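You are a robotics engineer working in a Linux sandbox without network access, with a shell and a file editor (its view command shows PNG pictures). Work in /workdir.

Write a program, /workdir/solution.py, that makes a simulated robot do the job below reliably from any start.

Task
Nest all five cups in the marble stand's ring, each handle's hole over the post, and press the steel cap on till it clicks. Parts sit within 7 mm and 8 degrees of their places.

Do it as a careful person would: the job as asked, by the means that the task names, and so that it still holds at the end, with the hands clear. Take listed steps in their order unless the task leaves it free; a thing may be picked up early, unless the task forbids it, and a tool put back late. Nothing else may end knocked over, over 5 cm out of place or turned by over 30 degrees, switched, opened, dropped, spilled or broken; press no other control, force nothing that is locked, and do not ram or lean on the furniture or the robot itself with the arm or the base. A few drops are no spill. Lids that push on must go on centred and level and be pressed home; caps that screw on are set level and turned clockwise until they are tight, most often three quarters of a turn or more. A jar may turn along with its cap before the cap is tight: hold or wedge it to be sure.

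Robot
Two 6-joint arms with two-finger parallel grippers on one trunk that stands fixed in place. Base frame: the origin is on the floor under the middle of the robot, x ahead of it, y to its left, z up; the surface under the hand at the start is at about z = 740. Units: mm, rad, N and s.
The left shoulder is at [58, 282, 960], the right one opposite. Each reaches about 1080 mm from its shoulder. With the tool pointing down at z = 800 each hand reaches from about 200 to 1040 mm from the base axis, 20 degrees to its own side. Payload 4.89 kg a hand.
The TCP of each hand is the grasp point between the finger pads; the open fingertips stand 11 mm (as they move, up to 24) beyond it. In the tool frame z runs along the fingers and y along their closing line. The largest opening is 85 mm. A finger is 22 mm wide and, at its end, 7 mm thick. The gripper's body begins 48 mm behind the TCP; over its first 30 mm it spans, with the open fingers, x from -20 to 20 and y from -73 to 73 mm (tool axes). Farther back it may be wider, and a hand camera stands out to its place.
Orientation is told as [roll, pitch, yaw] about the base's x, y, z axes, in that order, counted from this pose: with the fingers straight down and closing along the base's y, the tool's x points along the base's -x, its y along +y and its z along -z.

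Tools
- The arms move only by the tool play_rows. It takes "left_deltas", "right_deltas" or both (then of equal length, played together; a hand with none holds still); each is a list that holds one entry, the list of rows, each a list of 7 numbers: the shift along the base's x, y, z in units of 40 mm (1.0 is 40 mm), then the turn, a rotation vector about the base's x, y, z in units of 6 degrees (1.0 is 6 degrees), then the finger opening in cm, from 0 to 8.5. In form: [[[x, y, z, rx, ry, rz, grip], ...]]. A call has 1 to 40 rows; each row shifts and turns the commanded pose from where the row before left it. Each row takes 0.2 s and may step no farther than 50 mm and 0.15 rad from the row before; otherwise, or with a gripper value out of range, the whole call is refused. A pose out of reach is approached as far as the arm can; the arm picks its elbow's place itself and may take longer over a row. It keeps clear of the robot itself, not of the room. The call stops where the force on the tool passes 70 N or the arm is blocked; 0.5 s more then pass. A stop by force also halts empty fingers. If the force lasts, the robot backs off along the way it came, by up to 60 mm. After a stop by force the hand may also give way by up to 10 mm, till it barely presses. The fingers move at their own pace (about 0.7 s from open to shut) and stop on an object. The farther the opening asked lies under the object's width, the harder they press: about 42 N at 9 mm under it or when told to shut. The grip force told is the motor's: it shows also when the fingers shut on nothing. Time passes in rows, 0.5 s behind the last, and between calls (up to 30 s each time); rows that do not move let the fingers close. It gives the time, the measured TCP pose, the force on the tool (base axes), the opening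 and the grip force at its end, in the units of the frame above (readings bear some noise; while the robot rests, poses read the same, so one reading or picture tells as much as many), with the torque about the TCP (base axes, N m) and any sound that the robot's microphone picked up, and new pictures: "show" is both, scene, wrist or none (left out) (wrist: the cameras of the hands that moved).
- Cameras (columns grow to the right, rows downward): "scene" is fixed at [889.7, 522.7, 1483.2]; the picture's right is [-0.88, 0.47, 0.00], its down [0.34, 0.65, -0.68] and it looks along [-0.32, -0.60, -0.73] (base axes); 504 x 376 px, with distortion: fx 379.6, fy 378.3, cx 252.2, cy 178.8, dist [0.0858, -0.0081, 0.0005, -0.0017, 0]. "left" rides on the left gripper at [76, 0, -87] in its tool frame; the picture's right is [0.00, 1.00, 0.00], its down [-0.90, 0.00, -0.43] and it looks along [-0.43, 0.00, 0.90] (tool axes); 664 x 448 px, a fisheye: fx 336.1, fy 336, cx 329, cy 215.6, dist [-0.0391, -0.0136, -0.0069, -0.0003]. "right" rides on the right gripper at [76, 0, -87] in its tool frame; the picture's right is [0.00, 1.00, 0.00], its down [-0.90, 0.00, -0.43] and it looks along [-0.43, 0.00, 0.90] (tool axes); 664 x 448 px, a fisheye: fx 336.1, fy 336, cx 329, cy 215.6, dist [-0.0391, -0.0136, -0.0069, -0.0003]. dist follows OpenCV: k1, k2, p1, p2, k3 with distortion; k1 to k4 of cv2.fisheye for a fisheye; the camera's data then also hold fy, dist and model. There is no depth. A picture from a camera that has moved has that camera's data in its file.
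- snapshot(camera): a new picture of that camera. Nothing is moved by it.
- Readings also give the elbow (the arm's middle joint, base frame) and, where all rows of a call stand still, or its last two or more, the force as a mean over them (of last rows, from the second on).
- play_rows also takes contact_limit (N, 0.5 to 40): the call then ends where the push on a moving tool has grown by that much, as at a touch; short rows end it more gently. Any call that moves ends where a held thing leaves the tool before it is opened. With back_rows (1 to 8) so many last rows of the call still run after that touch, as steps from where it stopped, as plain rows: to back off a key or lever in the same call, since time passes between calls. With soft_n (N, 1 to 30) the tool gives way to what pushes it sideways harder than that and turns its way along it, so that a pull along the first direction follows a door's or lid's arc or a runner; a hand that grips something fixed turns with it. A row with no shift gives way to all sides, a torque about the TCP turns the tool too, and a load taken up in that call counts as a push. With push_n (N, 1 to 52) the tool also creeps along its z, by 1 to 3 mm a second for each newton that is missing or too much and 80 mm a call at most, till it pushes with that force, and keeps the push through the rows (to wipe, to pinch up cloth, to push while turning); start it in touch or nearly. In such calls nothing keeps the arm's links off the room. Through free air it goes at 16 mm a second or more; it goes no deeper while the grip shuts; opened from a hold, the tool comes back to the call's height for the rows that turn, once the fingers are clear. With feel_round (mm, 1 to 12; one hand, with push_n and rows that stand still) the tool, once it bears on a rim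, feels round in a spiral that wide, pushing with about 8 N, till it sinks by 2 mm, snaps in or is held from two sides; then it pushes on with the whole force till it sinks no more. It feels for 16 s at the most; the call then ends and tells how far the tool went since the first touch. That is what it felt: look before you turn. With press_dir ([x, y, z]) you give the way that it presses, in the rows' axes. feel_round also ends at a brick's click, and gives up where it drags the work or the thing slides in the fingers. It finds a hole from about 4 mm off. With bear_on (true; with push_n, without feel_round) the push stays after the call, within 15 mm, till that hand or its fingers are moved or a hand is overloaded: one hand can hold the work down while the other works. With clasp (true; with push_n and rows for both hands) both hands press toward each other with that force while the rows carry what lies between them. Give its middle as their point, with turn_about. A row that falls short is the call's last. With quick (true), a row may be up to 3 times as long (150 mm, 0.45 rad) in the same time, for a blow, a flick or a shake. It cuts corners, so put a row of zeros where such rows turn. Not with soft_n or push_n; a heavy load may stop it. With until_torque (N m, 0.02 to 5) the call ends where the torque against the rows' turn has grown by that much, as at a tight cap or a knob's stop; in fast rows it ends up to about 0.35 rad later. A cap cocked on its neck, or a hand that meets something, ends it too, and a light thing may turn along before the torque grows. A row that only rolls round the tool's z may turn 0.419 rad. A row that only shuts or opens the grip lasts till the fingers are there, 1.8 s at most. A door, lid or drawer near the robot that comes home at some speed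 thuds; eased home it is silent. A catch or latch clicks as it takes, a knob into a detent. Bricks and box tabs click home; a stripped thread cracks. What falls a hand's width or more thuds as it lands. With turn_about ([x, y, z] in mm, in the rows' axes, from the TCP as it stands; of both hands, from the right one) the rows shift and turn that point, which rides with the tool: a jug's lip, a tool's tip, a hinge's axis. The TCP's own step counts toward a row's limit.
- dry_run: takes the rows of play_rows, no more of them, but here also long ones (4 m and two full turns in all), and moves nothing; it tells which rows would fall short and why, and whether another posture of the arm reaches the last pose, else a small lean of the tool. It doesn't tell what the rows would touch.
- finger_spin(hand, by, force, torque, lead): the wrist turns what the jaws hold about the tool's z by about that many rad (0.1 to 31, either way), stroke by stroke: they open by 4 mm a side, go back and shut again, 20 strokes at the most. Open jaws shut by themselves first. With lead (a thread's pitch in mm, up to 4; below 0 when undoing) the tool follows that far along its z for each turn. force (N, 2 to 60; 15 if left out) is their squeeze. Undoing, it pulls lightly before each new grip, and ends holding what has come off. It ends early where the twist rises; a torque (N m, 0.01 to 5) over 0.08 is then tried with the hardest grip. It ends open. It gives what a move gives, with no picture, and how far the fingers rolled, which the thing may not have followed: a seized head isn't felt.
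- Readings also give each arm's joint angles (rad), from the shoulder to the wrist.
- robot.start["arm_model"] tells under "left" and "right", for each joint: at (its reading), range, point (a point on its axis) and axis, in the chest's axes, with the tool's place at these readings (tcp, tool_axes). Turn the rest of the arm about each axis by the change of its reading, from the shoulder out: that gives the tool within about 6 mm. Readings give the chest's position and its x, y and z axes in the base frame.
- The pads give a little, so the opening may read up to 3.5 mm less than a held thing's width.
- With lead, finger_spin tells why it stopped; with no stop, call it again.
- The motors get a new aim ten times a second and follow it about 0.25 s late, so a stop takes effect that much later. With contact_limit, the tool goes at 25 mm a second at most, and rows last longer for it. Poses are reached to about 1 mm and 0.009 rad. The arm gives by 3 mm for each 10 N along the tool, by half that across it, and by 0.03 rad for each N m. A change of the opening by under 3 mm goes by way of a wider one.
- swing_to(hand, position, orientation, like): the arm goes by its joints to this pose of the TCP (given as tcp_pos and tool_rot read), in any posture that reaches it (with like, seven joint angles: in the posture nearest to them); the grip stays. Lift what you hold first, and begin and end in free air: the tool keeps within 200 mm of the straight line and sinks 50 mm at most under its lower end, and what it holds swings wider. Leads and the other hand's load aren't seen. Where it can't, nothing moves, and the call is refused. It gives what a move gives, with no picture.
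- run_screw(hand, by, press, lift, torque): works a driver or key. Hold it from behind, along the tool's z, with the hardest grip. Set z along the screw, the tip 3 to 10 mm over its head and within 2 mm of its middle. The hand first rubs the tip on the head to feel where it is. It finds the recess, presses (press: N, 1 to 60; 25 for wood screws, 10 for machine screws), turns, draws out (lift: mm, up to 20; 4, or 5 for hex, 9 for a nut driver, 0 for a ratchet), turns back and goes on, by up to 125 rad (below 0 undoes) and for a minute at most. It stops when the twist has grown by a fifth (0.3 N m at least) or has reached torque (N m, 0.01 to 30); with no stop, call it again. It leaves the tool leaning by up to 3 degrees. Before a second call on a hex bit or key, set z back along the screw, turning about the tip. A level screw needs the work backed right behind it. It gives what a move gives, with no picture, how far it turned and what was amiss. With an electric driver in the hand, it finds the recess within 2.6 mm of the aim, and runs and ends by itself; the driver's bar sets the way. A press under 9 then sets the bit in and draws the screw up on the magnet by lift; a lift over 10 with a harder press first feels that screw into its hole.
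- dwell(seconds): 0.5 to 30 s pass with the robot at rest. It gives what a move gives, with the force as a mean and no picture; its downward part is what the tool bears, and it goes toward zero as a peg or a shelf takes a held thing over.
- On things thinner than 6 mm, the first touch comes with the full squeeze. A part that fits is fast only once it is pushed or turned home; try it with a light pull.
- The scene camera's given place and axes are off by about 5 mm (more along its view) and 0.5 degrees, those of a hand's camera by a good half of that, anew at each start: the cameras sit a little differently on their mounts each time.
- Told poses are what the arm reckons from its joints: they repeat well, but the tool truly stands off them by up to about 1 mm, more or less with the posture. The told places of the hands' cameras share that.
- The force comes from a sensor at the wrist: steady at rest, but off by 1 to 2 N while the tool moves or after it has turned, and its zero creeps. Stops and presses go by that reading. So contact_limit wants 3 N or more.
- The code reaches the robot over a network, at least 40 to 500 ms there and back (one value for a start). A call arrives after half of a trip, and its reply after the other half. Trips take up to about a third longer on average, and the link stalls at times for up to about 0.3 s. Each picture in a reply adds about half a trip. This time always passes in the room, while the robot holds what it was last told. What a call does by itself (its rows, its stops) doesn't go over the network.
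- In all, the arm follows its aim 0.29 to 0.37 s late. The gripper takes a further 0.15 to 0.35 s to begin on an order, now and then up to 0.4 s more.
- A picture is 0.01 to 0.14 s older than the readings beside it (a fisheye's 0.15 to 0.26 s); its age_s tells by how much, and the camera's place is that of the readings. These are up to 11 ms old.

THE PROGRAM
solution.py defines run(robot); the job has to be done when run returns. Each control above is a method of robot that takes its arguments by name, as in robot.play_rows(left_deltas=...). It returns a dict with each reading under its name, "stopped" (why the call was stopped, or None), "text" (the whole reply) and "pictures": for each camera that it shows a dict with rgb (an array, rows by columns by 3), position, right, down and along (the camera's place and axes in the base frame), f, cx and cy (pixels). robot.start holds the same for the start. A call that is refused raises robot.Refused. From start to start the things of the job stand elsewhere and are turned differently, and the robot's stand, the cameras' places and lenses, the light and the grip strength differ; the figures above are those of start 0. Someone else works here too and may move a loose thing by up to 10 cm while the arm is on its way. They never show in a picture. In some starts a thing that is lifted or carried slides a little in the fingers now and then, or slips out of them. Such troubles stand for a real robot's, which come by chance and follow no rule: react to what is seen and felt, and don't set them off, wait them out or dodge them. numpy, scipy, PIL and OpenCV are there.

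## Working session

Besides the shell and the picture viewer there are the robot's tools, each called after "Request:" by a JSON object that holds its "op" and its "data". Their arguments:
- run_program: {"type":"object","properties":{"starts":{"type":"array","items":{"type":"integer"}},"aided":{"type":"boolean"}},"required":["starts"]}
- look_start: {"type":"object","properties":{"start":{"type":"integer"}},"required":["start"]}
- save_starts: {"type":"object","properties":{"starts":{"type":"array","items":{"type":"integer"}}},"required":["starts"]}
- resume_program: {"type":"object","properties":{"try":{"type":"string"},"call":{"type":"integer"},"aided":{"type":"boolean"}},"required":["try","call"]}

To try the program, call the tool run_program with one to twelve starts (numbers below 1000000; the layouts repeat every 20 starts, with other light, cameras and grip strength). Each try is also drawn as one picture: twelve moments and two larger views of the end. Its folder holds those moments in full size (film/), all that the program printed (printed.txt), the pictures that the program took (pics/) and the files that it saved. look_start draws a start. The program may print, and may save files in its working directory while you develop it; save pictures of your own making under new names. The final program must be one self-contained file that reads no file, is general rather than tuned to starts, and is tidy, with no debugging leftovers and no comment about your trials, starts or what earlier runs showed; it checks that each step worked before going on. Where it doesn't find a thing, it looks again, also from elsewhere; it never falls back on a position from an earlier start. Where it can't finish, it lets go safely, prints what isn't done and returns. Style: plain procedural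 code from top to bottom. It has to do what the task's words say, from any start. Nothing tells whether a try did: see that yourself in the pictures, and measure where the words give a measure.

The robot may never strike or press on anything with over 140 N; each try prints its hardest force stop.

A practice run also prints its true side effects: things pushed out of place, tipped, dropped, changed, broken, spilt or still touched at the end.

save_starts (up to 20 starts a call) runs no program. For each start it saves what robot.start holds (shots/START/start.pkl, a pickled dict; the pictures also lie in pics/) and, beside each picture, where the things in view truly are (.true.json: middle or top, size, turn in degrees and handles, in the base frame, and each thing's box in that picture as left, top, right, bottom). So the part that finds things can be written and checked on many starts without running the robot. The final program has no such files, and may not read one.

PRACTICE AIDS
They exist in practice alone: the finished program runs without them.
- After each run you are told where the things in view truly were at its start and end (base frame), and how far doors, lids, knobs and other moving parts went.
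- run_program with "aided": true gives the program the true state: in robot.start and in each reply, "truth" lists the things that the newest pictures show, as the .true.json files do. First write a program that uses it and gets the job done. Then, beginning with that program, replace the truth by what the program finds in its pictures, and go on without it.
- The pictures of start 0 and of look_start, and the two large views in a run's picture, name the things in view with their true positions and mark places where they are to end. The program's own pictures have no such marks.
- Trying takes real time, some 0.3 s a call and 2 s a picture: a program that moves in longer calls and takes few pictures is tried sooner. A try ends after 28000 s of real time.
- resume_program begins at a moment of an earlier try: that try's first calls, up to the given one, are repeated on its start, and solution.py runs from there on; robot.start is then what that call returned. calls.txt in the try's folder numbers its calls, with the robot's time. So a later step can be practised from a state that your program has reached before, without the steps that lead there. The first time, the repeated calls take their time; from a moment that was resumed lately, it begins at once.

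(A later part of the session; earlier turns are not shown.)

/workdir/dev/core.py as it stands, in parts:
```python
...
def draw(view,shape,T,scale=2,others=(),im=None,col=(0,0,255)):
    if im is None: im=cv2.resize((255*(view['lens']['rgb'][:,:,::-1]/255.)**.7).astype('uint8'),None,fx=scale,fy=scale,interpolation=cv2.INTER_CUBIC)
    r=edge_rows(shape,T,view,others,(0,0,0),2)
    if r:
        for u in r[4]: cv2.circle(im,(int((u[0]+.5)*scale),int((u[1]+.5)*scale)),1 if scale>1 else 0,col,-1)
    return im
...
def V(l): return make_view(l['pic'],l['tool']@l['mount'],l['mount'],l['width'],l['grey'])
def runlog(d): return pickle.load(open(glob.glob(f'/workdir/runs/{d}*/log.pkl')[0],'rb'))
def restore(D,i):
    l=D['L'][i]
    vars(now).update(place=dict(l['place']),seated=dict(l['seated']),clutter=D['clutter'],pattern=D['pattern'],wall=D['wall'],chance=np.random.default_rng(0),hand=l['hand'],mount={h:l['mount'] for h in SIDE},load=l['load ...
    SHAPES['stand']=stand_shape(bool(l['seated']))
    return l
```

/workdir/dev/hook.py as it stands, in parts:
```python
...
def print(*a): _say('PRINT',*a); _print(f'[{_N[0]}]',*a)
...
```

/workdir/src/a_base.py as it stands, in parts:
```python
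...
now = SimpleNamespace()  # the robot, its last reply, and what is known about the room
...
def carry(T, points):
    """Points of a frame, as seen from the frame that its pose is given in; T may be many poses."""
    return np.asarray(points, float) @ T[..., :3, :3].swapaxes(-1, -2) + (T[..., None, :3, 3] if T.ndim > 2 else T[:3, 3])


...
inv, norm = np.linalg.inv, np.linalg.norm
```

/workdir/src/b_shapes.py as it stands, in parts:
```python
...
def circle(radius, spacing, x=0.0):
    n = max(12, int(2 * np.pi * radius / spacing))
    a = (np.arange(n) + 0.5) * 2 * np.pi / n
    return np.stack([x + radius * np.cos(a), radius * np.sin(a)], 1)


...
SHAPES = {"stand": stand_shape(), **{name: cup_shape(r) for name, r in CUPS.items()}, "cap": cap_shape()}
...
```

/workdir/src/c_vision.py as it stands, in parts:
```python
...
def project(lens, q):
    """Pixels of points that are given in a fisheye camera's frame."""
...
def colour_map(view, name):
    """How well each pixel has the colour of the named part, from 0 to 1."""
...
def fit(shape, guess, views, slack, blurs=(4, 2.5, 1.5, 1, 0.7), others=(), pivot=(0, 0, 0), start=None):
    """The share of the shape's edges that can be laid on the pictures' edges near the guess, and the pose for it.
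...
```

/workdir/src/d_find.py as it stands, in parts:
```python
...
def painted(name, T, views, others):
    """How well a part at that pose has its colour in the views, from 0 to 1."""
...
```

Request:
{"op": "run_program", "data": {"starts": [90,91,92,117,102,103,106,101], "aided": true}}

```text
start 90: the program ran to its end; ended at 849 s after 321 calls; force stops 0; side effects: none; picture: runs/017_start90/film.png
truly, at the start (base frame, mm): marble cup stand middle [674.0, 54.0, 788.0], turned -84.0 degrees; black nesting cup middle [831.0, 91.0, 763.0], turned 83.0 degrees; blue nesting cup middle [687.0, 294.0, 768.0], turned -98.0 degrees; purple nesting cup middle [819.0, 261.0, 768.0], turned 36.0 degrees; pink nesting cup middle [499.0, -260.0, 762.0], turned -151.0 degrees; white nesting cup middle [545.0, 27.0, 763.0], turned -77.0 degrees; steel end cap middle [519.0, 143.0, 752.0], turned -37.0 degrees; cream drying mat middle [689.0, -237.0, 742.0], turned -103.0 degrees; stand pillar middle [566.0, 452.0, 789.0], turned -90.0 degrees; stand pillar middle [618.0, 452.0, 789.0], turned -90.0 degrees; wafer roll middle [666.0, 452.0, 783.0], turned -90.0 degrees; wafer roll middle [702.0, 452.0, 783.0], turned -90.0 degrees; wafer roll middle [738.0, 452.0, 783.0], turned -90.0 degrees; pink ice cream ball middle [576.0, 540.0, 771.0], turned -20.0 degrees; purple ice cream ball middle [646.0, 540.0, 771.0], turned 120.0 degrees; green drying mat middle [695.0, 291.0, 742.0], turned -92.0 degrees
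truly, at the end (base frame, mm): marble cup stand middle [674.0, 54.0, 788.0], turned -84.0 degrees; black nesting cup middle [673.0, 57.0, 781.0], turned -85.0 degrees; blue nesting cup middle [674.0, 54.0, 785.0], turned -86.0 degrees; purple nesting cup middle [677.0, 52.0, 789.0], turned -86.0 degrees; pink nesting cup middle [676.0, 46.0, 793.0], turned -85.0 degrees; white nesting cup middle [675.0, 42.0, 797.0], turned -84.0 degrees; steel end cap middle [680.0, -3.0, 835.0], turned -31.0 degrees; purple t-shirt middle [389.0, -607.0, 771.0], its own corners (two of the hem, then the upper outer ends) [[333.0, -686.0, 742.0], [311.0, -512.0, 745.0], [380.0, -541.0, 741.0], [389.0, -629.0, 741.0]], the middle of its top edge [406.0, -533.0, 746.0], 19% lying open; stand pillar middle [566.0, 452.0, 789.0], turned -90.0 degrees; stand pillar middle [618.0, 452.0, 789.0], turned -90.0 degrees
[190] pink: it did not sit right on the stand
[321] The five cups are nested and the cap has clicked home.

start 91: the program ran to its end; ended at 980 s after 409 calls; force stops 0; side effects: none; picture: runs/017_start91/film.png
truly, at the start (base frame, mm): marble cup stand middle [408.0, 87.0, 788.0], turned 98.0 degrees; black nesting cup middle [607.0, -235.0, 768.0], turned -59.0 degrees; blue nesting cup middle [376.0, 280.0, 763.0], turned 178.0 degrees; purple nesting cup middle [742.0, 368.0, 768.0], turned 96.0 degrees; pink nesting cup middle [836.0, 72.0, 763.0], turned -57.0 degrees; white nesting cup middle [562.0, 94.0, 763.0], turned 150.0 degrees; steel end cap middle [623.0, 206.0, 752.0], turned -73.0 degrees; stand pillar middle [516.0, 502.0, 789.0], turned -90.0 degrees; stand pillar middle [568.0, 502.0, 789.0], turned -90.0 degrees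; wafer roll middle [616.0, 502.0, 783.0], turned -90.0 degrees; pink ice cream ball middle [526.0, 590.0, 771.0], turned -20.0 degrees; wafer roll middle [652.0, 502.0, 783.0], turned -90.0 degrees; purple ice cream ball middle [596.0, 590.0, 771.0], turned 120.0 degrees; wafer roll middle [688.0, 502.0, 783.0], turned -90.0 degrees; blue ice cream ball middle [666.0, 590.0, 771.0], turned -90.0 degrees; topping board middle [651.0, 550.0, 755.0], turned -90.0 degrees
truly, at the end (base frame, mm): marble cup stand middle [408.0, 87.0, 788.0], turned 98.0 degrees; black nesting cup middle [409.0, 85.0, 781.0], turned 97.0 degrees; blue nesting cup middle [409.0, 87.0, 785.0], turned 98.0 degrees; purple nesting cup middle [409.0, 91.0, 789.0], turned 98.0 degrees; pink nesting cup middle [409.0, 94.0, 793.0], turned 100.0 degrees; white nesting cup middle [409.0, 97.0, 797.0], turned 100.0 degrees; steel end cap middle [400.0, 145.0, 835.0], turned -126.0 degrees; purple t-shirt middle [339.0, -557.0, 771.0], its own corners (two of the hem, then the upper outer ends) [[283.0, -636.0, 742.0], [262.0, -462.0, 745.0], [330.0, -491.0, 741.0], [339.0, -578.0, 741.0]], the middle of its top edge [357.0, -482.0, 746.0], 19% lying open; stand pillar middle [516.0, 502.0, 789.0], turned -90.0 degrees; pink ice cream ball middle [526.0, 590.0, 771.0], turned -20.0 degrees; stand pillar middle [568.0, 502.0, 789.0], turned -90.0 degrees; purple ice cream ball middle [596.0, 590.0, 771.0], turned 120.0 degrees; wafer roll middle [616.0, 502.0, 783.0], turned -90.0 degrees; checked dishcloth middle [601.0, -550.0, 742.0], its own corners [[464.0, -421.0, 741.0], [463.0, -681.0, 741.0], [740.0, -686.0, 741.0], [735.0, -414.0, 741.0]], 97% lying open
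[85] black: it did not sit right on the stand
[221] pink: it slipped out of the fingers
[320] cap: drill drop
[409] The five cups are nested and the cap has clicked home.

start 92: the program ran to its end; ended at 1387 s after 522 calls; force stops 0; side effects: none; picture: runs/017_start92/film.png
truly, at the start (base frame, mm): marble cup stand middle [627.0, 56.0, 788.0], turned -71.0 degrees; black nesting cup middle [373.0, -82.0, 763.0], turned 149.0 degrees; blue nesting cup middle [580.0, 299.0, 768.0], turned -92.0 degrees; purple nesting cup middle [829.0, 144.0, 763.0], turned -175.0 degrees; pink nesting cup middle [593.0, -255.0, 770.0], turned 102.0 degrees; white nesting cup middle [448.0, 94.0, 763.0], turned -165.0 degrees; steel end cap middle [555.0, -128.0, 757.0], turned 145.0 degrees; cream drying mat middle [636.0, -180.0, 742.0], turned -90.0 degrees; green drying mat middle [588.0, 298.0, 742.0], turned -86.0 degrees; stand pillar middle [516.0, 452.0, 789.0], turned -90.0 degrees; stand pillar middle [568.0, 452.0, 789.0], turned -90.0 degrees; wafer roll middle [616.0, 452.0, 783.0], turned -90.0 degrees; wafer roll middle [652.0, 452.0, 783.0], turned -90.0 degrees; wafer roll middle [688.0, 452.0, 783.0], turned -90.0 degrees; wafer roll middle [724.0, 452.0, 783.0], turned -90.0 degrees
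truly, at the end (base frame, mm): marble cup stand middle [710.0, 53.0, 788.0], turned -60.0 degrees; black nesting cup middle [708.0, 56.0, 781.0], turned -60.0 degrees; blue nesting cup middle [710.0, 53.0, 785.0], turned -60.0 degrees; purple nesting cup middle [713.0, 50.0, 789.0], turned -60.0 degrees; pink nesting cup middle [714.0, 46.0, 793.0], turned -61.0 degrees; white nesting cup middle [716.0, 42.0, 797.0], turned -59.0 degrees; steel end cap middle [739.0, 3.0, 835.0], turned 127.0 degrees; purple t-shirt middle [339.0, -607.0, 771.0], its own corners (two of the hem, then the upper outer ends) [[283.0, -686.0, 742.0], [261.0, -512.0, 745.0], [330.0, -541.0, 741.0], [339.0, -629.0, 741.0]], the middle of its top edge [356.0, -533.0, 746.0], 19% lying open; pink ice cream ball middle [526.0, 540.0, 771.0], turned -20.0 degrees; stand pillar middle [516.0, 452.0, 789.0], turned -90.0 degrees; stand pillar middle [568.0, 452.0, 789.0], turned -90.0 degrees; purple ice cream ball middle [596.0, 540.0, 771.0], turned 120.0 degrees; checked dishcloth middle [601.0, -600.0, 742.0], its own corners [[464.0, -471.0, 741.0], [462.0, -731.0, 741.0], [739.0, -736.0, 741.0], [735.0, -464.0, 741.0]], 97% lying open
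[126] blue: it did not sit right on the stand
[289] purple: it slipped out of the fingers
[391] white: drill drop
[522] The five cups are nested and the cap has clicked home.

start 117: the program ran to its end; ended at 793 s after 328 calls; force stops 0; side effects: none; picture: runs/017_start117/film.png
truly, at the start (base frame, mm): marble cup stand middle [511.0, -98.0, 788.0], turned -145.0 degrees; black nesting cup middle [718.0, -272.0, 768.0], turned -145.0 degrees; blue nesting cup middle [773.0, -74.0, 763.0], turned -117.0 degrees; purple nesting cup middle [754.0, 184.0, 767.0], turned -103.0 degrees; pink nesting cup middle [550.0, -358.0, 771.0], turned 91.0 degrees; white nesting cup middle [585.0, 229.0, 768.0], turned 7.0 degrees; steel end cap middle [463.0, -348.0, 751.0], turned 131.0 degrees; green drying mat middle [599.0, 194.0, 742.0], turned -97.0 degrees; stand pillar middle [568.0, 352.0, 789.0], turned -90.0 degrees; cream drying mat middle [629.0, -295.0, 742.0], turned -96.0 degrees; stand pillar middle [516.0, 352.0, 789.0], turned -90.0 degrees; wafer roll middle [616.0, 352.0, 783.0], turned -90.0 degrees; wafer roll middle [652.0, 352.0, 783.0], turned -90.0 degrees; wafer roll middle [688.0, 352.0, 783.0], turned -90.0 degrees; wafer roll middle [724.0, 352.0, 783.0], turned -90.0 degrees; purple t-shirt middle [339.0, -707.0, 771.0], its own corners (two of the hem, then the upper outer ends) [[283.0, -786.0, 742.0], [262.0, -612.0, 745.0], [330.0, -641.0, 741.0], [339.0, -728.0, 741.0]], the middle of its top edge [357.0, -632.0, 746.0], 19% lying open
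truly, at the end (base frame, mm): marble cup stand middle [511.0, -98.0, 788.0], turned -145.0 degrees; black nesting cup middle [514.0, -97.0, 781.0], turned -145.0 degrees; blue nesting cup middle [511.0, -98.0, 785.0], turned -146.0 degrees; purple nesting cup middle [508.0, -100.0, 789.0], turned -145.0 degrees; pink nesting cup middle [505.0, -103.0, 793.0], turned -146.0 degrees; white nesting cup middle [501.0, -106.0, 797.0], turned -145.0 degrees; steel end cap middle [464.0, -131.0, 835.0], turned 141.0 degrees; purple t-shirt middle [339.0, -707.0, 771.0], its own corners (two of the hem, then the upper outer ends) [[283.0, -786.0, 742.0], [262.0, -612.0, 745.0], [330.0, -641.0, 741.0], [339.0, -728.0, 741.0]], the middle of its top edge [357.0, -632.0, 746.0], 19% lying open; pink ice cream ball middle [526.0, 440.0, 771.0], turned -20.0 degrees; stand pillar middle [516.0, 352.0, 789.0], turned -90.0 degrees; checked dishcloth middle [601.0, -700.0, 742.0], its own corners [[464.0, -571.0, 741.0], [463.0, -831.0, 741.0], [740.0, -836.0, 741.0], [735.0, -564.0, 741.0]], 97% lying open
[85] blue: it slipped out of the fingers
[107] blue: it slipped out of the fingers
[157] purple: it slipped out of the fingers
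[328] The five cups are nested and the cap has clicked home.

start 102: the program ran to its end; ended at 758 s after 317 calls; force stops 0; side effects: none; picture: runs/017_start102/film.png
truly, at the start (base frame, mm): marble cup stand middle [730.0, 53.0, 788.0], turned -87.0 degrees; black nesting cup middle [892.0, -134.0, 768.0], turned 6.0 degrees; blue nesting cup middle [904.0, 75.0, 763.0], turned -68.0 degrees; purple nesting cup middle [915.0, 282.0, 763.0], turned -26.0 degrees; pink nesting cup middle [738.0, -120.0, 768.0], turned 112.0 degrees; white nesting cup middle [703.0, 173.0, 754.0], turned 9.0 degrees; steel end cap middle [619.0, 94.0, 752.0], turned 19.0 degrees; stand pillar middle [668.0, 452.0, 789.0], turned -90.0 degrees; cream drying mat middle [754.0, -188.0, 742.0], turned -69.0 degrees; stand pillar middle [616.0, 452.0, 789.0], turned -90.0 degrees; green drying mat middle [733.0, 287.0, 742.0], turned -89.0 degrees; wafer roll middle [716.0, 452.0, 783.0], turned -90.0 degrees; wafer roll middle [752.0, 452.0, 783.0], turned -90.0 degrees; wafer roll middle [788.0, 452.0, 783.0], turned -90.0 degrees; wafer roll middle [824.0, 452.0, 783.0], turned -90.0 degrees; topping board middle [751.0, 500.0, 755.0], turned -90.0 degrees
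truly, at the end (base frame, mm): marble cup stand middle [730.0, 53.0, 788.0], turned -87.0 degrees; black nesting cup middle [730.0, 55.0, 781.0], turned -87.0 degrees; blue nesting cup middle [730.0, 53.0, 785.0], turned -87.0 degrees; purple nesting cup middle [729.0, 48.0, 789.0], turned -87.0 degrees; pink nesting cup middle [729.0, 44.0, 793.0], turned -87.0 degrees; white nesting cup middle [730.0, 41.0, 797.0], turned -86.0 degrees; steel end cap middle [733.0, -5.0, 835.0], turned -24.0 degrees; purple t-shirt middle [439.0, -607.0, 771.0], its own corners (two of the hem, then the upper outer ends) [[383.0, -686.0, 742.0], [361.0, -512.0, 745.0], [430.0, -541.0, 741.0], [439.0, -629.0, 741.0]], the middle of its top edge [456.0, -533.0, 746.0], 19% lying open; pink ice cream ball middle [626.0, 540.0, 771.0], turned -20.0 degrees; stand pillar middle [616.0, 452.0, 789.0], turned -90.0 degrees
[239] white: it slipped out of the fingers
[317] The five cups are nested and the cap has clicked home.

start 103: the program ran to its end; ended at 632 s after 259 calls; force stops 0; side effects: none; picture: runs/017_start103/film.png
truly, at the start (base frame, mm): marble cup stand middle [633.0, 17.0, 788.0], turned -90.0 degrees; black nesting cup middle [742.0, -277.0, 768.0], turned -117.0 degrees; blue nesting cup middle [782.0, 21.0, 763.0], turned -92.0 degrees; purple nesting cup middle [715.0, 313.0, 768.0], turned 134.0 degrees; pink nesting cup middle [456.0, 94.0, 763.0], turned 156.0 degrees; white nesting cup middle [522.0, 302.0, 750.0], turned 87.0 degrees; steel end cap middle [542.0, -198.0, 757.0], turned 48.0 degrees; stand pillar middle [568.0, 452.0, 789.0], turned -90.0 degrees; stand pillar middle [516.0, 452.0, 789.0], turned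 -90.0 degrees; green drying mat middle [679.0, 295.0, 742.0], turned -85.0 degrees; wafer roll middle [616.0, 452.0, 783.0], turned -90.0 degrees; wafer roll middle [652.0, 452.0, 783.0], turned -90.0 degrees; wafer roll middle [688.0, 452.0, 783.0], turned -90.0 degrees; wafer roll middle [724.0, 452.0, 783.0], turned -90.0 degrees; topping board middle [651.0, 500.0, 755.0], turned -90.0 degrees; pink ice cream ball middle [526.0, 540.0, 771.0], turned -20.0 degrees
truly, at the end (base frame, mm): marble cup stand middle [633.0, 17.0, 788.0], turned -90.0 degrees; black nesting cup middle [633.0, 20.0, 781.0], turned -90.0 degrees; blue nesting cup middle [632.0, 16.0, 785.0], turned -90.0 degrees; purple nesting cup middle [633.0, 13.0, 789.0], turned -90.0 degrees; pink nesting cup middle [633.0, 9.0, 793.0], turned -89.0 degrees; white nesting cup middle [633.0, 5.0, 797.0], turned -89.0 degrees; steel end cap middle [633.0, -41.0, 835.0], turned 67.0 degrees; purple t-shirt middle [339.0, -607.0, 771.0], its own corners (two of the hem, then the upper outer ends) [[283.0, -686.0, 742.0], [261.0, -512.0, 745.0], [330.0, -541.0, 741.0], [339.0, -629.0, 741.0]], the middle of its top edge [356.0, -533.0, 746.0], 19% lying open; stand pillar middle [516.0, 452.0, 789.0], turned -90.0 degrees; stand pillar middle [568.0, 452.0, 789.0], turned -90.0 degrees; purple ice cream ball middle [596.0, 540.0, 771.0], turned 120.0 degrees; checked dishcloth middle [601.0, -600.0, 742.0], its own corners [[464.0, -471.0, 741.0], [462.0, -731.0, 741.0], [739.0, -736.0, 741.0], [735.0, -464.0, 741.0]], 97% lying open
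[259] The five cups are nested and the cap has clicked home.

start 106: the program ran to its end; ended at 861 s after 304 calls; force stops 0; side effects: none; picture: runs/017_start106/film.png
truly, at the start (base frame, mm): marble cup stand middle [443.0, 38.0, 788.0], turned -71.0 degrees; black nesting cup middle [656.0, -232.0, 768.0], turned -174.0 degrees; blue nesting cup middle [584.0, 242.0, 768.0], turned -99.0 degrees; purple nesting cup middle [712.0, 224.0, 768.0], turned 62.0 degrees; pink nesting cup middle [724.0, -59.0, 763.0], turned 40.0 degrees; white nesting cup middle [401.0, 282.0, 749.0], turned 129.0 degrees; steel end cap middle [439.0, -302.0, 752.0], turned 90.0 degrees; cream drying mat middle [643.0, -241.0, 742.0], turned -94.0 degrees; green drying mat middle [592.0, 240.0, 742.0], turned -93.0 degrees; stand pillar middle [516.0, 402.0, 789.0], turned -90.0 degrees; stand pillar middle [568.0, 402.0, 789.0], turned -90.0 degrees; wafer roll middle [616.0, 402.0, 783.0], turned -90.0 degrees; wafer roll middle [652.0, 402.0, 783.0], turned -90.0 degrees; wafer roll middle [688.0, 402.0, 783.0], turned -90.0 degrees; wafer roll middle [724.0, 402.0, 783.0], turned -90.0 degrees; pink ice cream ball middle [526.0, 490.0, 771.0], turned -20.0 degrees
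truly, at the end (base frame, mm): marble cup stand middle [442.0, 35.0, 788.0], turned -72.0 degrees; black nesting cup middle [442.0, 37.0, 781.0], turned -73.0 degrees; blue nesting cup middle [444.0, 35.0, 785.0], turned -73.0 degrees; purple nesting cup middle [445.0, 32.0, 789.0], turned -73.0 degrees; pink nesting cup middle [446.0, 27.0, 793.0], turned -73.0 degrees; white nesting cup middle [447.0, 24.0, 797.0], turned -73.0 degrees; steel end cap middle [460.0, -20.0, 835.0], turned 164.0 degrees; purple t-shirt middle [339.0, -657.0, 771.0], its own corners (two of the hem, then the upper outer ends) [[283.0, -736.0, 742.0], [261.0, -562.0, 745.0], [330.0, -591.0, 741.0], [339.0, -679.0, 741.0]], the middle of its top edge [356.0, -583.0, 746.0], 19% lying open; pink ice cream ball middle [526.0, 490.0, 771.0], turned -20.0 degrees; stand pillar middle [516.0, 402.0, 789.0], turned -90.0 degrees; purple ice cream ball middle [596.0, 490.0, 771.0], turned 120.0 degrees; checked dishcloth middle [601.0, -650.0, 742.0], its own corners [[464.0, -521.0, 741.0], [462.0, -781.0, 741.0], [739.0, -786.0, 741.0], [735.0, -514.0, 741.0]], 97% lying open; stand pillar middle [568.0, 402.0, 789.0], turned -90.0 degrees
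[55] black: it has moved
[304] The five cups are nested and the cap has clicked home.

start 101: the program ran to its end; ended at 647 s after 260 calls; force stops 0; side effects: none; picture: runs/017_start101/film.png
truly, at the start (base frame, mm): marble cup stand middle [841.0, 22.0, 788.0], turned 88.0 degrees; black nesting cup middle [845.0, -200.0, 767.0], turned 88.0 degrees; blue nesting cup middle [696.0, 236.0, 768.0], turned -101.0 degrees; purple nesting cup middle [845.0, 200.0, 768.0], turned -21.0 degrees; pink nesting cup middle [780.0, -337.0, 768.0], turned -38.0 degrees; white nesting cup middle [420.0, 231.0, 763.0], turned -107.0 degrees; steel end cap middle [554.0, 66.0, 752.0], turned 152.0 degrees; stand pillar middle [566.0, 402.0, 789.0], turned -90.0 degrees; stand pillar middle [618.0, 402.0, 789.0], turned -90.0 degrees; wafer roll middle [666.0, 402.0, 783.0], turned -90.0 degrees; wafer roll middle [702.0, 402.0, 783.0], turned -90.0 degrees; green drying mat middle [704.0, 233.0, 742.0], turned -95.0 degrees; wafer roll middle [738.0, 402.0, 783.0], turned -90.0 degrees; cream drying mat middle [685.0, -231.0, 742.0], turned -98.0 degrees; wafer roll middle [774.0, 402.0, 783.0], turned -90.0 degrees; pink ice cream ball middle [576.0, 490.0, 771.0], turned -20.0 degrees
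truly, at the end (base frame, mm): marble cup stand middle [742.0, 13.0, 788.0], turned 88.0 degrees; black nesting cup middle [743.0, 11.0, 781.0], turned 89.0 degrees; blue nesting cup middle [743.0, 14.0, 785.0], turned 89.0 degrees; purple nesting cup middle [743.0, 16.0, 789.0], turned 90.0 degrees; pink nesting cup middle [742.0, 21.0, 793.0], turned 90.0 degrees; white nesting cup middle [743.0, 24.0, 797.0], turned 89.0 degrees; steel end cap middle [743.0, 71.0, 835.0], turned 27.0 degrees; purple t-shirt middle [389.0, -657.0, 771.0], its own corners (two of the hem, then the upper outer ends) [[333.0, -736.0, 742.0], [311.0, -562.0, 745.0], [380.0, -591.0, 741.0], [389.0, -679.0, 741.0]], the middle of its top edge [406.0, -583.0, 746.0], 19% lying open; pink ice cream ball middle [576.0, 490.0, 771.0], turned -20.0 degrees; stand pillar middle [566.0, 402.0, 789.0], turned -90.0 degrees
[260] The five cups are nested and the cap has clicked home.
```

```bash
cd /workdir && head -24 runs/017_start101/log.txt | cut -c1-200; echo; grep -n "stand" runs/017_start92/log.txt | cut -c1-190 | head -24; echo; sed -n 1,45p runs/017_start91/log.txt | cut -c1-220 | tail -34
```

```text
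[4 t12] SURVEY
[30 t63] sight stand 2 [839.7, -5.2, 756.5] h88.2 t0.4 ERR [-0.5, 0.6, -1.9] truth h88.0 t0 5s
[30 t63] sight black 1 [846.1, -226.1, 789.9] h87.7 t5.6 ERR [-0.2, -0.7, 0.2] truth h88.0 t5 4s
[30 t63] sight blue 1 [700.7, 263.2, 789.5] h-100.6 t0.5 ERR [-0.3, -0.3, -1.6] truth h-101.0 t0 4s
[30 t63] sight purple 1 [814.8, 211.7, 789.1] h-21.1 t0.3 ERR [-0.7, 0.3, -1.8] truth h-21.0 t0 3s
[30 t63] sight pink 1 [751.3, -315.6, 790.3] h-38.5 t0.6 ERR [-0.6, -1.0, -0.3] truth h-38.0 t0 4s
[30 t63] sight white 1 [431.3, 267.7, 785.3] h-107.1 t0.8 ERR [-0.4, -0.7, -0.3] truth h-107.0 t0 15s
[30 t63] sight cap 1 [553.4, 66.3, 763.1] h-0.0 t0.6 ERR [-0.5, 0.4, -0.9] truth h152.0 t0 25s
[38 t118] match stand [8, 9] 0.58 [741.6, -14.8, 758.8] h88.5 t0.1 ERR [0.2, 0.2, 0.3] truth h88.0 t0 3s
[46 t144] match stand [10, 11] 0.57 [741.3, -14.5, 758.4] h88.6 t0.1 ERR [-0.0, 0.5, -0.0] truth h88.0 t0 0s
[46 t144]  follow stand [10, 11] True [0.72, 0.61] [741.3, -14.5, 758.5] h88.6 t0.1 ERR [-0.0, 0.5, -0.0] truth h88.0 t0
[52 t158] match black [12, 13] 0.67 [846.5, -226.0, 790.0] h87.4 t5.1 ERR [0.7, -0.4, 0.4] truth h88.0 t5 0s
[52 t158]  misfit black [237.2 236.3 -13.5]
[52 t158] PLAN black right size 14.0 seats True cost 0.4 lean 10/7 target [741.3, -14.5, 804.5] h88.6 t0.1 0.4s
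[55 t168]  follow black [12, 13, 14] True [0.78, 0.71] [846.4, -226.1, 790.4] h87.4 t5.2 ERR [0.5, -0.5, 0.7] truth h88.0 t5
[57 t174]  follow black [12, 13, 14, 15] True [0.7, 0.69] [846.4, -225.9, 790.7] h87.4 t5.3 ERR [0.4, -0.4, 1.0] truth h88.0 t5
[60 t179] NEST
[63 t185]  hold 16 [0.7, 0.7, 0.7, 0.63] inhand [58.3, 0.1, 6.7] [-0.5, 8.0, 0.1] ERR [0.1, -0.5, 1.1] truth h89.0 t0 rel [85.7, 124.8, 60.2]
[63 t185]  follow stand [16] True [0.67, 0.69] [742.0, -14.8, 759.1] h88.6 t0.3 ERR [0.7, 0.3, 0.5] truth h88.0 t0
[65 t189]  hold 17 [0.71, 0.71, 0.54, 0.71] inhand [58.3, 0.1, 6.7] [-0.4, 8.0, 0.2] ERR [0.5, -0.5, 1.0] truth h89.0 t0 rel [85.6, -0.1, 59.8]
[68 t193]  hold 18 [0.72, 0.72, 0.66, 0.72] inhand [58.3, 0.1, 6.7] [-0.3, 8.0, 0.2] ERR [0.7, -0.1, 0.6] truth h89.0 t0 rel [85.8, -0.0, 39.0]
[71 t201]  hold 19 [0.52, 0.22, 0.23, 0.23] inhand [58.3, 0.1, 6.8] [-0.5, 7.9, 0.1] ERR [0.2, -0.6, 1.0] truth h89.0 t0 rel [85.7, -0.5, -0.0]
[71 t201]  misfit black [0.5 0.7 0.1]
[79 t218] match black [20, 21] 0.63 [742.8, -14.9, 804.2] h88.8 t0.0 ERR [0.3, -0.7, 0.3] truth h89.0 t0 0s

2:[30 t67] sight stand 1 [618.0, 83.8, 758.3] h-71.3 t0.3 ERR [-0.1, 1.2, -0.3] truth h-71.0 t0 7s
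9:[38 t123] match stand [8, 9] 0.59 [695.3, 77.5, 758.9] h-59.5 t0.3 ERR [-0.4, 0.2, 0.3] truth h-60.0 t0 3s
10:[44 t141] match stand [10, 11] 0.64 [695.6, 77.2, 758.6] h-59.7 t0.2 ERR [-0.2, -0.1, -0.0] truth h-60.0 t0 0s
11:[44 t141]  follow stand [10, 11] True [0.58, 0.66] [695.6, 77.2, 758.6] h-59.7 t0.2 ERR [-0.2, -0.1, -0.0] truth h-60.0 t0
19:[64 t204]  follow stand [16] True [0.62, 0.64] [695.4, 77.5, 759.2] h-59.6 t0.2 ERR [-0.5, 0.3, 0.6] truth h-60.0 t0
25:[81 t242]  follow stand [20, 21] True [0.3, 0.45] [695.2, 78.1, 759.2] h-59.7 t0.2 ERR [-0.7, 0.8, 0.6] truth h-60.0 t0
36:[100 t292]  follow stand [26] True [0.61, 0.63] [695.4, 76.9, 758.0] h-59.5 t0.3 ERR [-0.4, -0.4, -0.7] truth h-60.0 t0
43:[118 t330]  follow stand [30, 31] True [0.51, 0.53] [695.2, 77.1, 758.0] h-59.5 t0.2 ERR [-0.6, -0.1, -0.6] truth h-60.0 t0
51:[126 t352] PRINT blue: it did not sit right on the stand
55:[138 t386] match stand [34, 35] 0.37 [695.5, 77.0, 758.3] h-59.6 t0.2 ERR [-0.3, -0.2, -0.3] truth h-60.0 t0 2s
57:[164 t442] sight stand 3 [1040.2, -94.7, 758.1] h90.0 t0.1 ERR [330.2, -119.7, -0.4] truth h-60.0 t0 4s
58:[170 t457] match stand [44, 45] 0.11 [1039.5, -96.2, 758.5] h88.7 t0.2 ERR [330.2, -121.2, -0.0] truth h-60.0 t0 2s
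59:[176 t470] match stand [46, 47] 0.14 [1041.8, -467.1, 758.4] h90.2 t0.2 ERR [331.6, -492.1, -0.2] truth h-60.0 t0 2s
60:[184 t500] match stand [48, 49] 0.33 [695.4, 77.4, 758.9] h-59.7 t0.2 ERR [-0.5, 0.2, 0.3] truth h-60.0 t0 2s
62:[210 t554] sight stand 2 [1028.2, -105.4, 758.3] h-93.2 t0.1 ERR [316.6, -186.4, -0.2] truth h-60.0 t0 4s
63:[216 t569] match stand [58, 59] 0.10 [1029.6, -105.0, 758.2] h-93.4 t0.1 ERR [317.9, -186.0, -0.3] truth h-60.0 t0 2s
64:[224 t596] match stand [60, 61] 0.10 [1040.0, 153.1, 758.2] h-88.8 t0.1 ERR [330.7, 72.1, -0.3] truth h-60.0 t0 2s
65:[230 t613] match stand [62, 63] 0.52 [695.5, 77.1, 758.4] h-59.5 t0.4 ERR [-0.3, -0.3, -0.3] truth h-60.0 t0 0s
66:[230 t613]  follow stand [62, 63] True [0.57, 0.55] [695.5, 77.0, 758.3] h-59.5 t0.5 ERR [-0.3, -0.3, -0.4] truth h-60.0 t0
68:[236 t628]  follow stand [64, 65] True [0.25, 0.44] [695.7, 77.1, 758.4] h-59.6 t0.2 ERR [-0.1, -0.2, -0.2] truth h-60.0 t0
79:[253 t672]  follow stand [70] True [0.61, 0.63] [695.6, 76.7, 757.9] h-59.4 t0.2 ERR [-0.1, -0.5, -0.8] truth h-60.0 t0
87:[274 t715]  follow stand [74, 75] True [0.52, 0.52] [695.4, 77.2, 758.3] h-59.5 t0.2 ERR [-0.3, 0.0, -0.3] truth h-60.0 t0
108:[317 t838]  follow stand [86] True [0.55, 0.57] [695.4, 77.3, 758.8] h-59.6 t0.2 ERR [-0.4, 0.1, 0.3] truth h-60.0 t0
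116:[336 t876]  follow stand [90, 91] True [0.53, 0.54] [695.3, 77.6, 758.8] h-59.6 t0.2 ERR [-0.5, 0.4, 0.2] truth h-60.0 t0

[46 t134]  misfit black [492.2 327.7 -14. ]
[46 t134] PLAN black right size 14.0 seats True cost 0.8 lean 0/0 target [411.7, 59.3, 803.9] h97.7 t0.1 0.4s
[50 t150]  follow black [10, 11, 12] True [0.8, 0.64] [594.3, -212.6, 790.2] h-59.1 t0.2 ERR [0.4, 0.7, -0.7] truth h-59.0 t0
[52 t154]  follow black [10, 11, 12, 13] True [0.72, 0.66] [594.3, -212.7, 790.5] h-59.2 t0.0 ERR [0.3, 0.6, -0.5] truth h-59.0 t0
[55 t159] NEST
[58 t170]  hold 14 [0.71, 0.71, 0.71, 0.71] inhand [59.5, -0.1, 14.8] [-0.3, -0.1, 0.0] ERR [-0.2, 0.5, -0.7] truth h97.0 t0 rel [86.0, -125.6, 60.8]
[58 t170]  follow stand [14] True [0.73, 0.75] [411.4, 59.4, 758.2] h97.5 t0.1 ERR [-0.2, 0.2, -0.3] truth h98.0 t0
[60 t174]  hold 15 [0.56, 0.56, 0.55, 0.55] inhand [59.5, -0.3, 17.4] [-0.9, -2.3, -0.2] ERR [-0.1, 0.2, 0.5] truth h98.0 t2 rel [85.5, -0.5, 60.3]
[63 t178]  hold 16 [0.57, 0.57, 0.57, 0.57] inhand [59.5, -0.3, 17.4] [-0.9, -2.3, -0.2] ERR [-0.8, 0.8, 0.3] truth h97.0 t1 rel [86.0, -0.2, 38.4]
[65 t179]    call right [403.6, 119.1, 825.4] F [-0.6, -0.1, -0.7] w 14.0 {'contact_limit': 4} ['stopped in row 18 (right hand): the force on the tool changed by as mu']
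[66 t184]  hold 17 [0.51, 0.3, 0.25, 0.24] inhand [59.2, -0.4, 22.1] [-1.0, -6.3, -0.2] ERR [-0.4, 0.5, -0.3] truth h98.0 t4 rel [86.1, 0.4, 8.6]
[66 t184]  misfit black [0.5 0.5 8.6]
[76 t209] match black [18, 19] 0.60 [411.2, 60.6, 804.7] h97.8 t2.2 ERR [-0.1, 0.4, -1.4] truth h98.0 t2 0s
[76 t209]  follow stand [18, 19] True [0.4, 0.44] [411.4, 59.9, 757.6] h97.6 t0.1 ERR [-0.4, 0.7, -0.9] truth h98.0 t0
[76 t209]  misfit black [0.6 0.6 4.3]
[76 t209] PLAN black left size 14.0 seats True cost 0.0 lean 2/0 target [411.3, 60.0, 803.6] h97.6 t0.1 0.5s
[80 t223]  follow black [18, 19, 20] True [0.66, 0.59] [411.1, 60.5, 804.7] h97.7 t2.2 ERR [-0.1, 0.4, -1.3] truth h98.0 t2
[82 t228]  follow black [18, 19, 20, 21] True [0.62, 0.6] [411.1, 60.5, 804.8] h97.6 t2.2 ERR [-0.3, 0.4, -1.2] truth h98.0 t2
[85 t233] PRINT black: it did not sit right on the stand
[85 t233] STEP_BACK
[85 t233] SET_DOWN
[89 t238]    call left [680.7, -41.2, 809.4] F [-0.5, 0.6, -0.2] w 14.0 {'contact_limit': 4} ['stopped in row 15 (left hand): the force on the tool changed by as muc']
[97 t259] match stand [22, 23] 0.67 [411.3, 59.6, 757.7] h97.6 t0.3 ERR [-0.3, 0.3, -0.8] truth h98.0 t0 0s
[97 t259]  follow stand [22, 23] True [0.61, 0.69] [411.3, 59.6, 757.7] h97.6 t0.3 ERR [-0.3, 0.3, -0.8] truth h98.0 t0
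[105 t283] match black [24, 25] 0.70 [680.4, -98.4, 789.6] h90.2 t0.1 ERR [-0.6, 0.9, -1.3] truth h90.0 t0 0s
[105 t283]  misfit black [321.2 311.9 -12.8]
[105 t283] PLAN black left size 14.0 seats True cost 0.3 lean 0/0 target [411.5, 59.6, 803.7] h97.6 t0.3 0.4s
[110 t301]  follow black [24, 25, 26] True [0.79, 0.73] [680.6, -98.4, 789.7] h90.1 t0.2 ERR [-0.5, 0.8, -1.3] truth h90.0 t0
[112 t306]  follow black [24, 25, 26, 27] True [0.72, 0.7] [680.7, -98.3, 789.9] h90.2 t0.3 ERR [-0.5, 0.9, -1.1] truth h90.0 t0
[115 t311] NEST
[118 t316]  hold 28 [0.71, 0.71, 0.71, 0.71] inhand [59.6, 0.2, 14.0] [-0.3, 0.6, 0.2] ERR [-0.4, 0.4, -1.0] truth h97.0 t0 rel [86.0, -125.8, 60.4]
[118 t316]  follow stand [28] True [0.75, 0.76] [411.1, 59.7, 758.1] h97.4 t0.3 ERR [-0.4, 0.6, -0.5] truth h98.0 t0
[120 t320]  hold 29 [0.64, 0.64, 0.64, 0.64] inhand [59.6, 0.0, 14.0] [-0.5, 0.5, 0.1] ERR [-0.3, 1.0, -0.7] truth h98.0 t0 rel [85.8, 0.7, 60.3]
[123 t324]  hold 30 [0.61, 0.61, 0.61, 0.61] inhand [59.6, -0.0, 14.0] [-0.5, 0.5, 0.0] ERR [-0.6, 0.2, -1.3] truth h98.0 t1 rel [85.8, 0.1, 38.1]
```

```bash
cd /workdir
rm -rf src_v3; cp -r src src_v3; for s in 90 91 92 117 102 103 106 101; do echo "$s: $(grep -c SURVEY runs/017_start$s/log.txt) surveys; sight cap: $(grep -m1 'sight cap' runs/017_start$s/log.txt | cut -c1-120)"; done; sed -n 8,32p runs/017_start106/log.txt | cut -c1-200
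```

```text
90: 1 surveys; sight cap: [30 t69] sight cap 1 [520.5, 141.3, 741.8] h-176.8 t169.2 ERR [-0.6, -0.7, 1.6] truth h-37.0 t0 29s
91: 1 surveys; sight cap: [30 t58] sight cap 1 [621.6, 206.6, 761.1] h-0.0 t0.5 ERR [-1.4, 0.7, -2.9] truth h-73.0 t0 27s
92: 4 surveys; sight cap: [30 t67] sight cap 1 [554.7, -127.1, 767.7] h-0.0 t0.4 ERR [-0.2, 0.8, -1.3] truth h145.0 t0 29s
117: 1 surveys; sight cap: [30 t60] sight cap 1 [452.4, -349.5, 753.0] h148.0 t78.4 ERR [1.1, -0.6, -0.4] truth h131.0 t78 26s
102: 1 surveys; sight cap: [30 t60] sight cap 1 [618.2, 93.5, 763.5] h-0.0 t0.5 ERR [-0.8, -0.4, -0.5] truth h19.0 t0 24s
103: 1 surveys; sight cap: [30 t58] sight cap 1 [540.2, -198.5, 769.5] h0.0 t0.3 ERR [-1.8, -0.6, 0.5] truth h48.0 t0 27s
106: 1 surveys; sight cap: [30 t72] sight cap 1 [437.9, -304.5, 736.9] h-177.2 t175.2 ERR [-1.1, -1.5, -3.2] truth h90.0 t0 26s
101: 1 surveys; sight cap: [30 t63] sight cap 1 [553.4, 66.3, 763.1] h-0.0 t0.6 ERR [-0.5, 0.4, -0.9] truth h152.0 t0 25s
[30 t72] sight cap 1 [437.9, -304.5, 736.9] h-177.2 t175.2 ERR [-1.1, -1.5, -3.2] truth h90.0 t0 26s
[38 t128] match stand [8, 9] 0.61 [434.1, 63.8, 758.6] h-70.8 t0.1 ERR [0.4, -0.7, 0.0] truth h-71.0 t0 0s
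[38 t128]  follow stand [8, 9] True [0.63, 0.64] [434.1, 63.8, 758.6] h-70.7 t0.1 ERR [0.4, -0.7, 0.0] truth h-71.0 t0
[46 t156] match black [10, 11] 0.75 [680.7, -230.2, 790.3] h-174.3 t0.4 ERR [-0.4, -0.6, -0.8] truth h-174.0 t0 0s
[46 t156]  misfit black [258.3 383.6 -13.5]
[46 t156] PLAN black left size 14.0 seats True cost 1.7 lean 8/8 target [434.2, 63.7, 804.6] h-70.7 t0.1 0.6s
[52 t183]  follow black [10, 11, 12] True [0.81, 0.73] [680.3, -230.1, 790.1] h-174.2 t0.3 ERR [-0.7, -0.5, -0.9] truth h-174.0 t0
[54 t188]  follow black [10, 11, 12, 13] False 0.05 [680.3, -230.1, 790.1] h-174.2 t0.3 ERR [86.3, 35.5, -0.9] truth h-173.0 t0
[55 t191] PRINT black: it has moved
[64 t223] match black [14, 15] 0.70 [594.4, -265.6, 791.0] h-173.0 t0.1 ERR [0.3, -0.7, 0.0] truth h-173.0 t0 3s
[70 t241] match black [16, 17] 0.64 [593.9, -265.5, 790.5] h-173.0 t0.4 ERR [-0.1, -0.7, -0.6] truth h-173.0 t0 0s
[70 t241]  misfit black [262.9 366.  -13.3]
[70 t241] PLAN black left size 14.0 seats True cost 1.8 lean 0/0 target [434.2, 63.7, 804.6] h-70.7 t0.1 1.4s
[76 t263]  follow black [16, 17, 18] True [0.62, 0.63] [593.6, -265.6, 790.5] h-172.9 t0.3 ERR [-0.4, -0.8, -0.5] truth h-173.0 t0
[78 t268]  follow black [16, 17, 18, 19] True [0.63, 0.63] [593.4, -265.6, 790.4] h-172.9 t0.3 ERR [-0.7, -0.8, -0.5] truth h-173.0 t0
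[81 t274] NEST
[84 t284]  hold 20 [0.71, 0.71, 0.71, 0.71] inhand [60.1, -0.2, 15.1] [0.1, 0.4, -0.0] ERR [-0.3, -0.3, -0.5] truth h-70.0 t1 rel [85.4, 126.0, 59.5]
[84 t284]  follow stand [20] True [0.63, 0.65] [433.7, 63.2, 757.4] h-70.6 t0.1 ERR [-0.0, -1.3, -1.2] truth h-71.0 t0
[86 t288]  hold 21 [0.71, 0.71, 0.71, 0.71] inhand [60.0, -0.1, 15.2] [0.2, 0.5, -0.1] ERR [-0.5, -0.4, -0.0] truth h-71.0 t0 rel [85.5, 0.6, 60.7]
[92 t298]  hold 22 [0.73, 0.73, 0.73, 0.73] inhand [60.1, -0.1, 15.2] [0.1, 0.4, -0.1] ERR [-0.4, -0.8, -1.0] truth h-71.0 t1 rel [86.1, 0.5, 38.4]
[94 t300]    call left [454.0, 6.4, 819.1] F [-0.3, -0.2, 0.6] w 14.0 {'contact_limit': 4} ['stopped in row 20 (left hand): the force on the tool changed by as muc']
[95 t306]  hold 23 [0.47, 0.18, 0.19, 0.19] inhand [60.0, -0.1, 15.2] [0.2, 0.4, -0.1] ERR [-0.4, -0.6, -0.2] truth h-71.0 t1 rel [86.0, 0.5, 0.2]
[95 t306]  misfit black [0.5 0.5 0.5]
[103 t326] match black [24, 25] 0.60 [434.3, 63.2, 803.4] h-70.9 t0.7 ERR [-0.2, -0.6, -0.5] truth h-71.0 t0 0s
[103 t326]  follow stand [24, 25] True [0.43, 0.43] [433.7, 63.4, 758.2] h-70.5 t0.1 ERR [-0.0, -0.9, -0.2] truth h-71.0 t0
```

```bash
cd /workdir && cat > dev/t60.py <<'EOF'
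exec(open('/workdir/dev/core.py').read())
D=runlog('017_start92'); ims=[]
for ids in [(34,35),(48,49),(62,63)]:
    l=restore(D,ids[-1]); vs=[V(D['L'][i]) for i in ids]; T=now.place['stand']; sh=SHAPES['stand']
    s,F=fit(sh,T,vs,(8,8,2,.01,.01,.1),pivot=sh['middle'])
    print(ids,list(now.seated),'fit',round(s,2),'painted',painted('stand',F,vs,()),[round(float(painted('stand',F,[v],())),2) for v in vs])
    row=[]
    for v in vs:
        im=draw(v,sh,F,1)
        for u in project(v['lens'],carry(inv(v['eye'])@F,sh['skin'])): cv2.circle(im,(int(u[0]),int(u[1])),2,(0,255,0),-1)
        row.append(im[:380,100:560]); row.append(cv2.cvtColor((255*colour_map(v,'stand')).astype('uint8'),cv2.COLOR_GRAY2BGR)[:380,200:460])
    ims.append(np.hstack(row))
cv2.imwrite('pics/t60.png',np.vstack(ims))
EOF
python dev/t60.py; grep -h "match stand" runs/01[5-7]_*/log.txt | awk '{print $7}' | sort -n | tr '\n' ' '; sed -n 50,68p runs/017_start92/log.txt | cut -c1-160 | grep -v stand
```

```text
(34, 35) ['black'] fit 0.53 painted 0.6985877 [1.0, 0.3]
(48, 49) ['black'] fit 0.48 painted 0.6909063 [0.98, 0.34]
(62, 63) ['black'] fit 0.52 painted 1.0 [1.0, 1.0]
0.10 0.10 0.11 0.14 0.15 0.33 0.37 0.46 0.52 0.54 0.54 0.56 0.56 0.56 0.57 0.57 0.57 0.57 0.57 0.57 0.57 0.58 0.59 0.59 0.59 0.61 0.61 0.61 0.61 0.62 0.62 0.62 0.64 0.65 0.67 0.67 0.67 0.67 0.68 0.71 [123 t346]  follow blue [30, 31, 32, 33] True [0.63, 0.64] [696.3, 76.8, 807.1] h-59.8 t0.4 ERR [-0.6, 0.4, -0.7] truth h-60.0 t0
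[126 t352] STEP_BACK
[126 t352] SET_DOWN
[130 t361]    call left [591.1, 295.1, 812.6] F [-0.8, -0.3, -0.3] w 14.0 {'contact_limit': 4} ['stopped in row 17 (left hand): the force on the tool changed by
[138 t386] SURVEY
[184 t500] SURVEY
[236 t628] match black [64, 65] 0.65 [695.8, 77.3, 803.4] h-60.0 t0.3 ERR [-0.4, 0.6, -0.6] truth h-60.0 t0 0s
```

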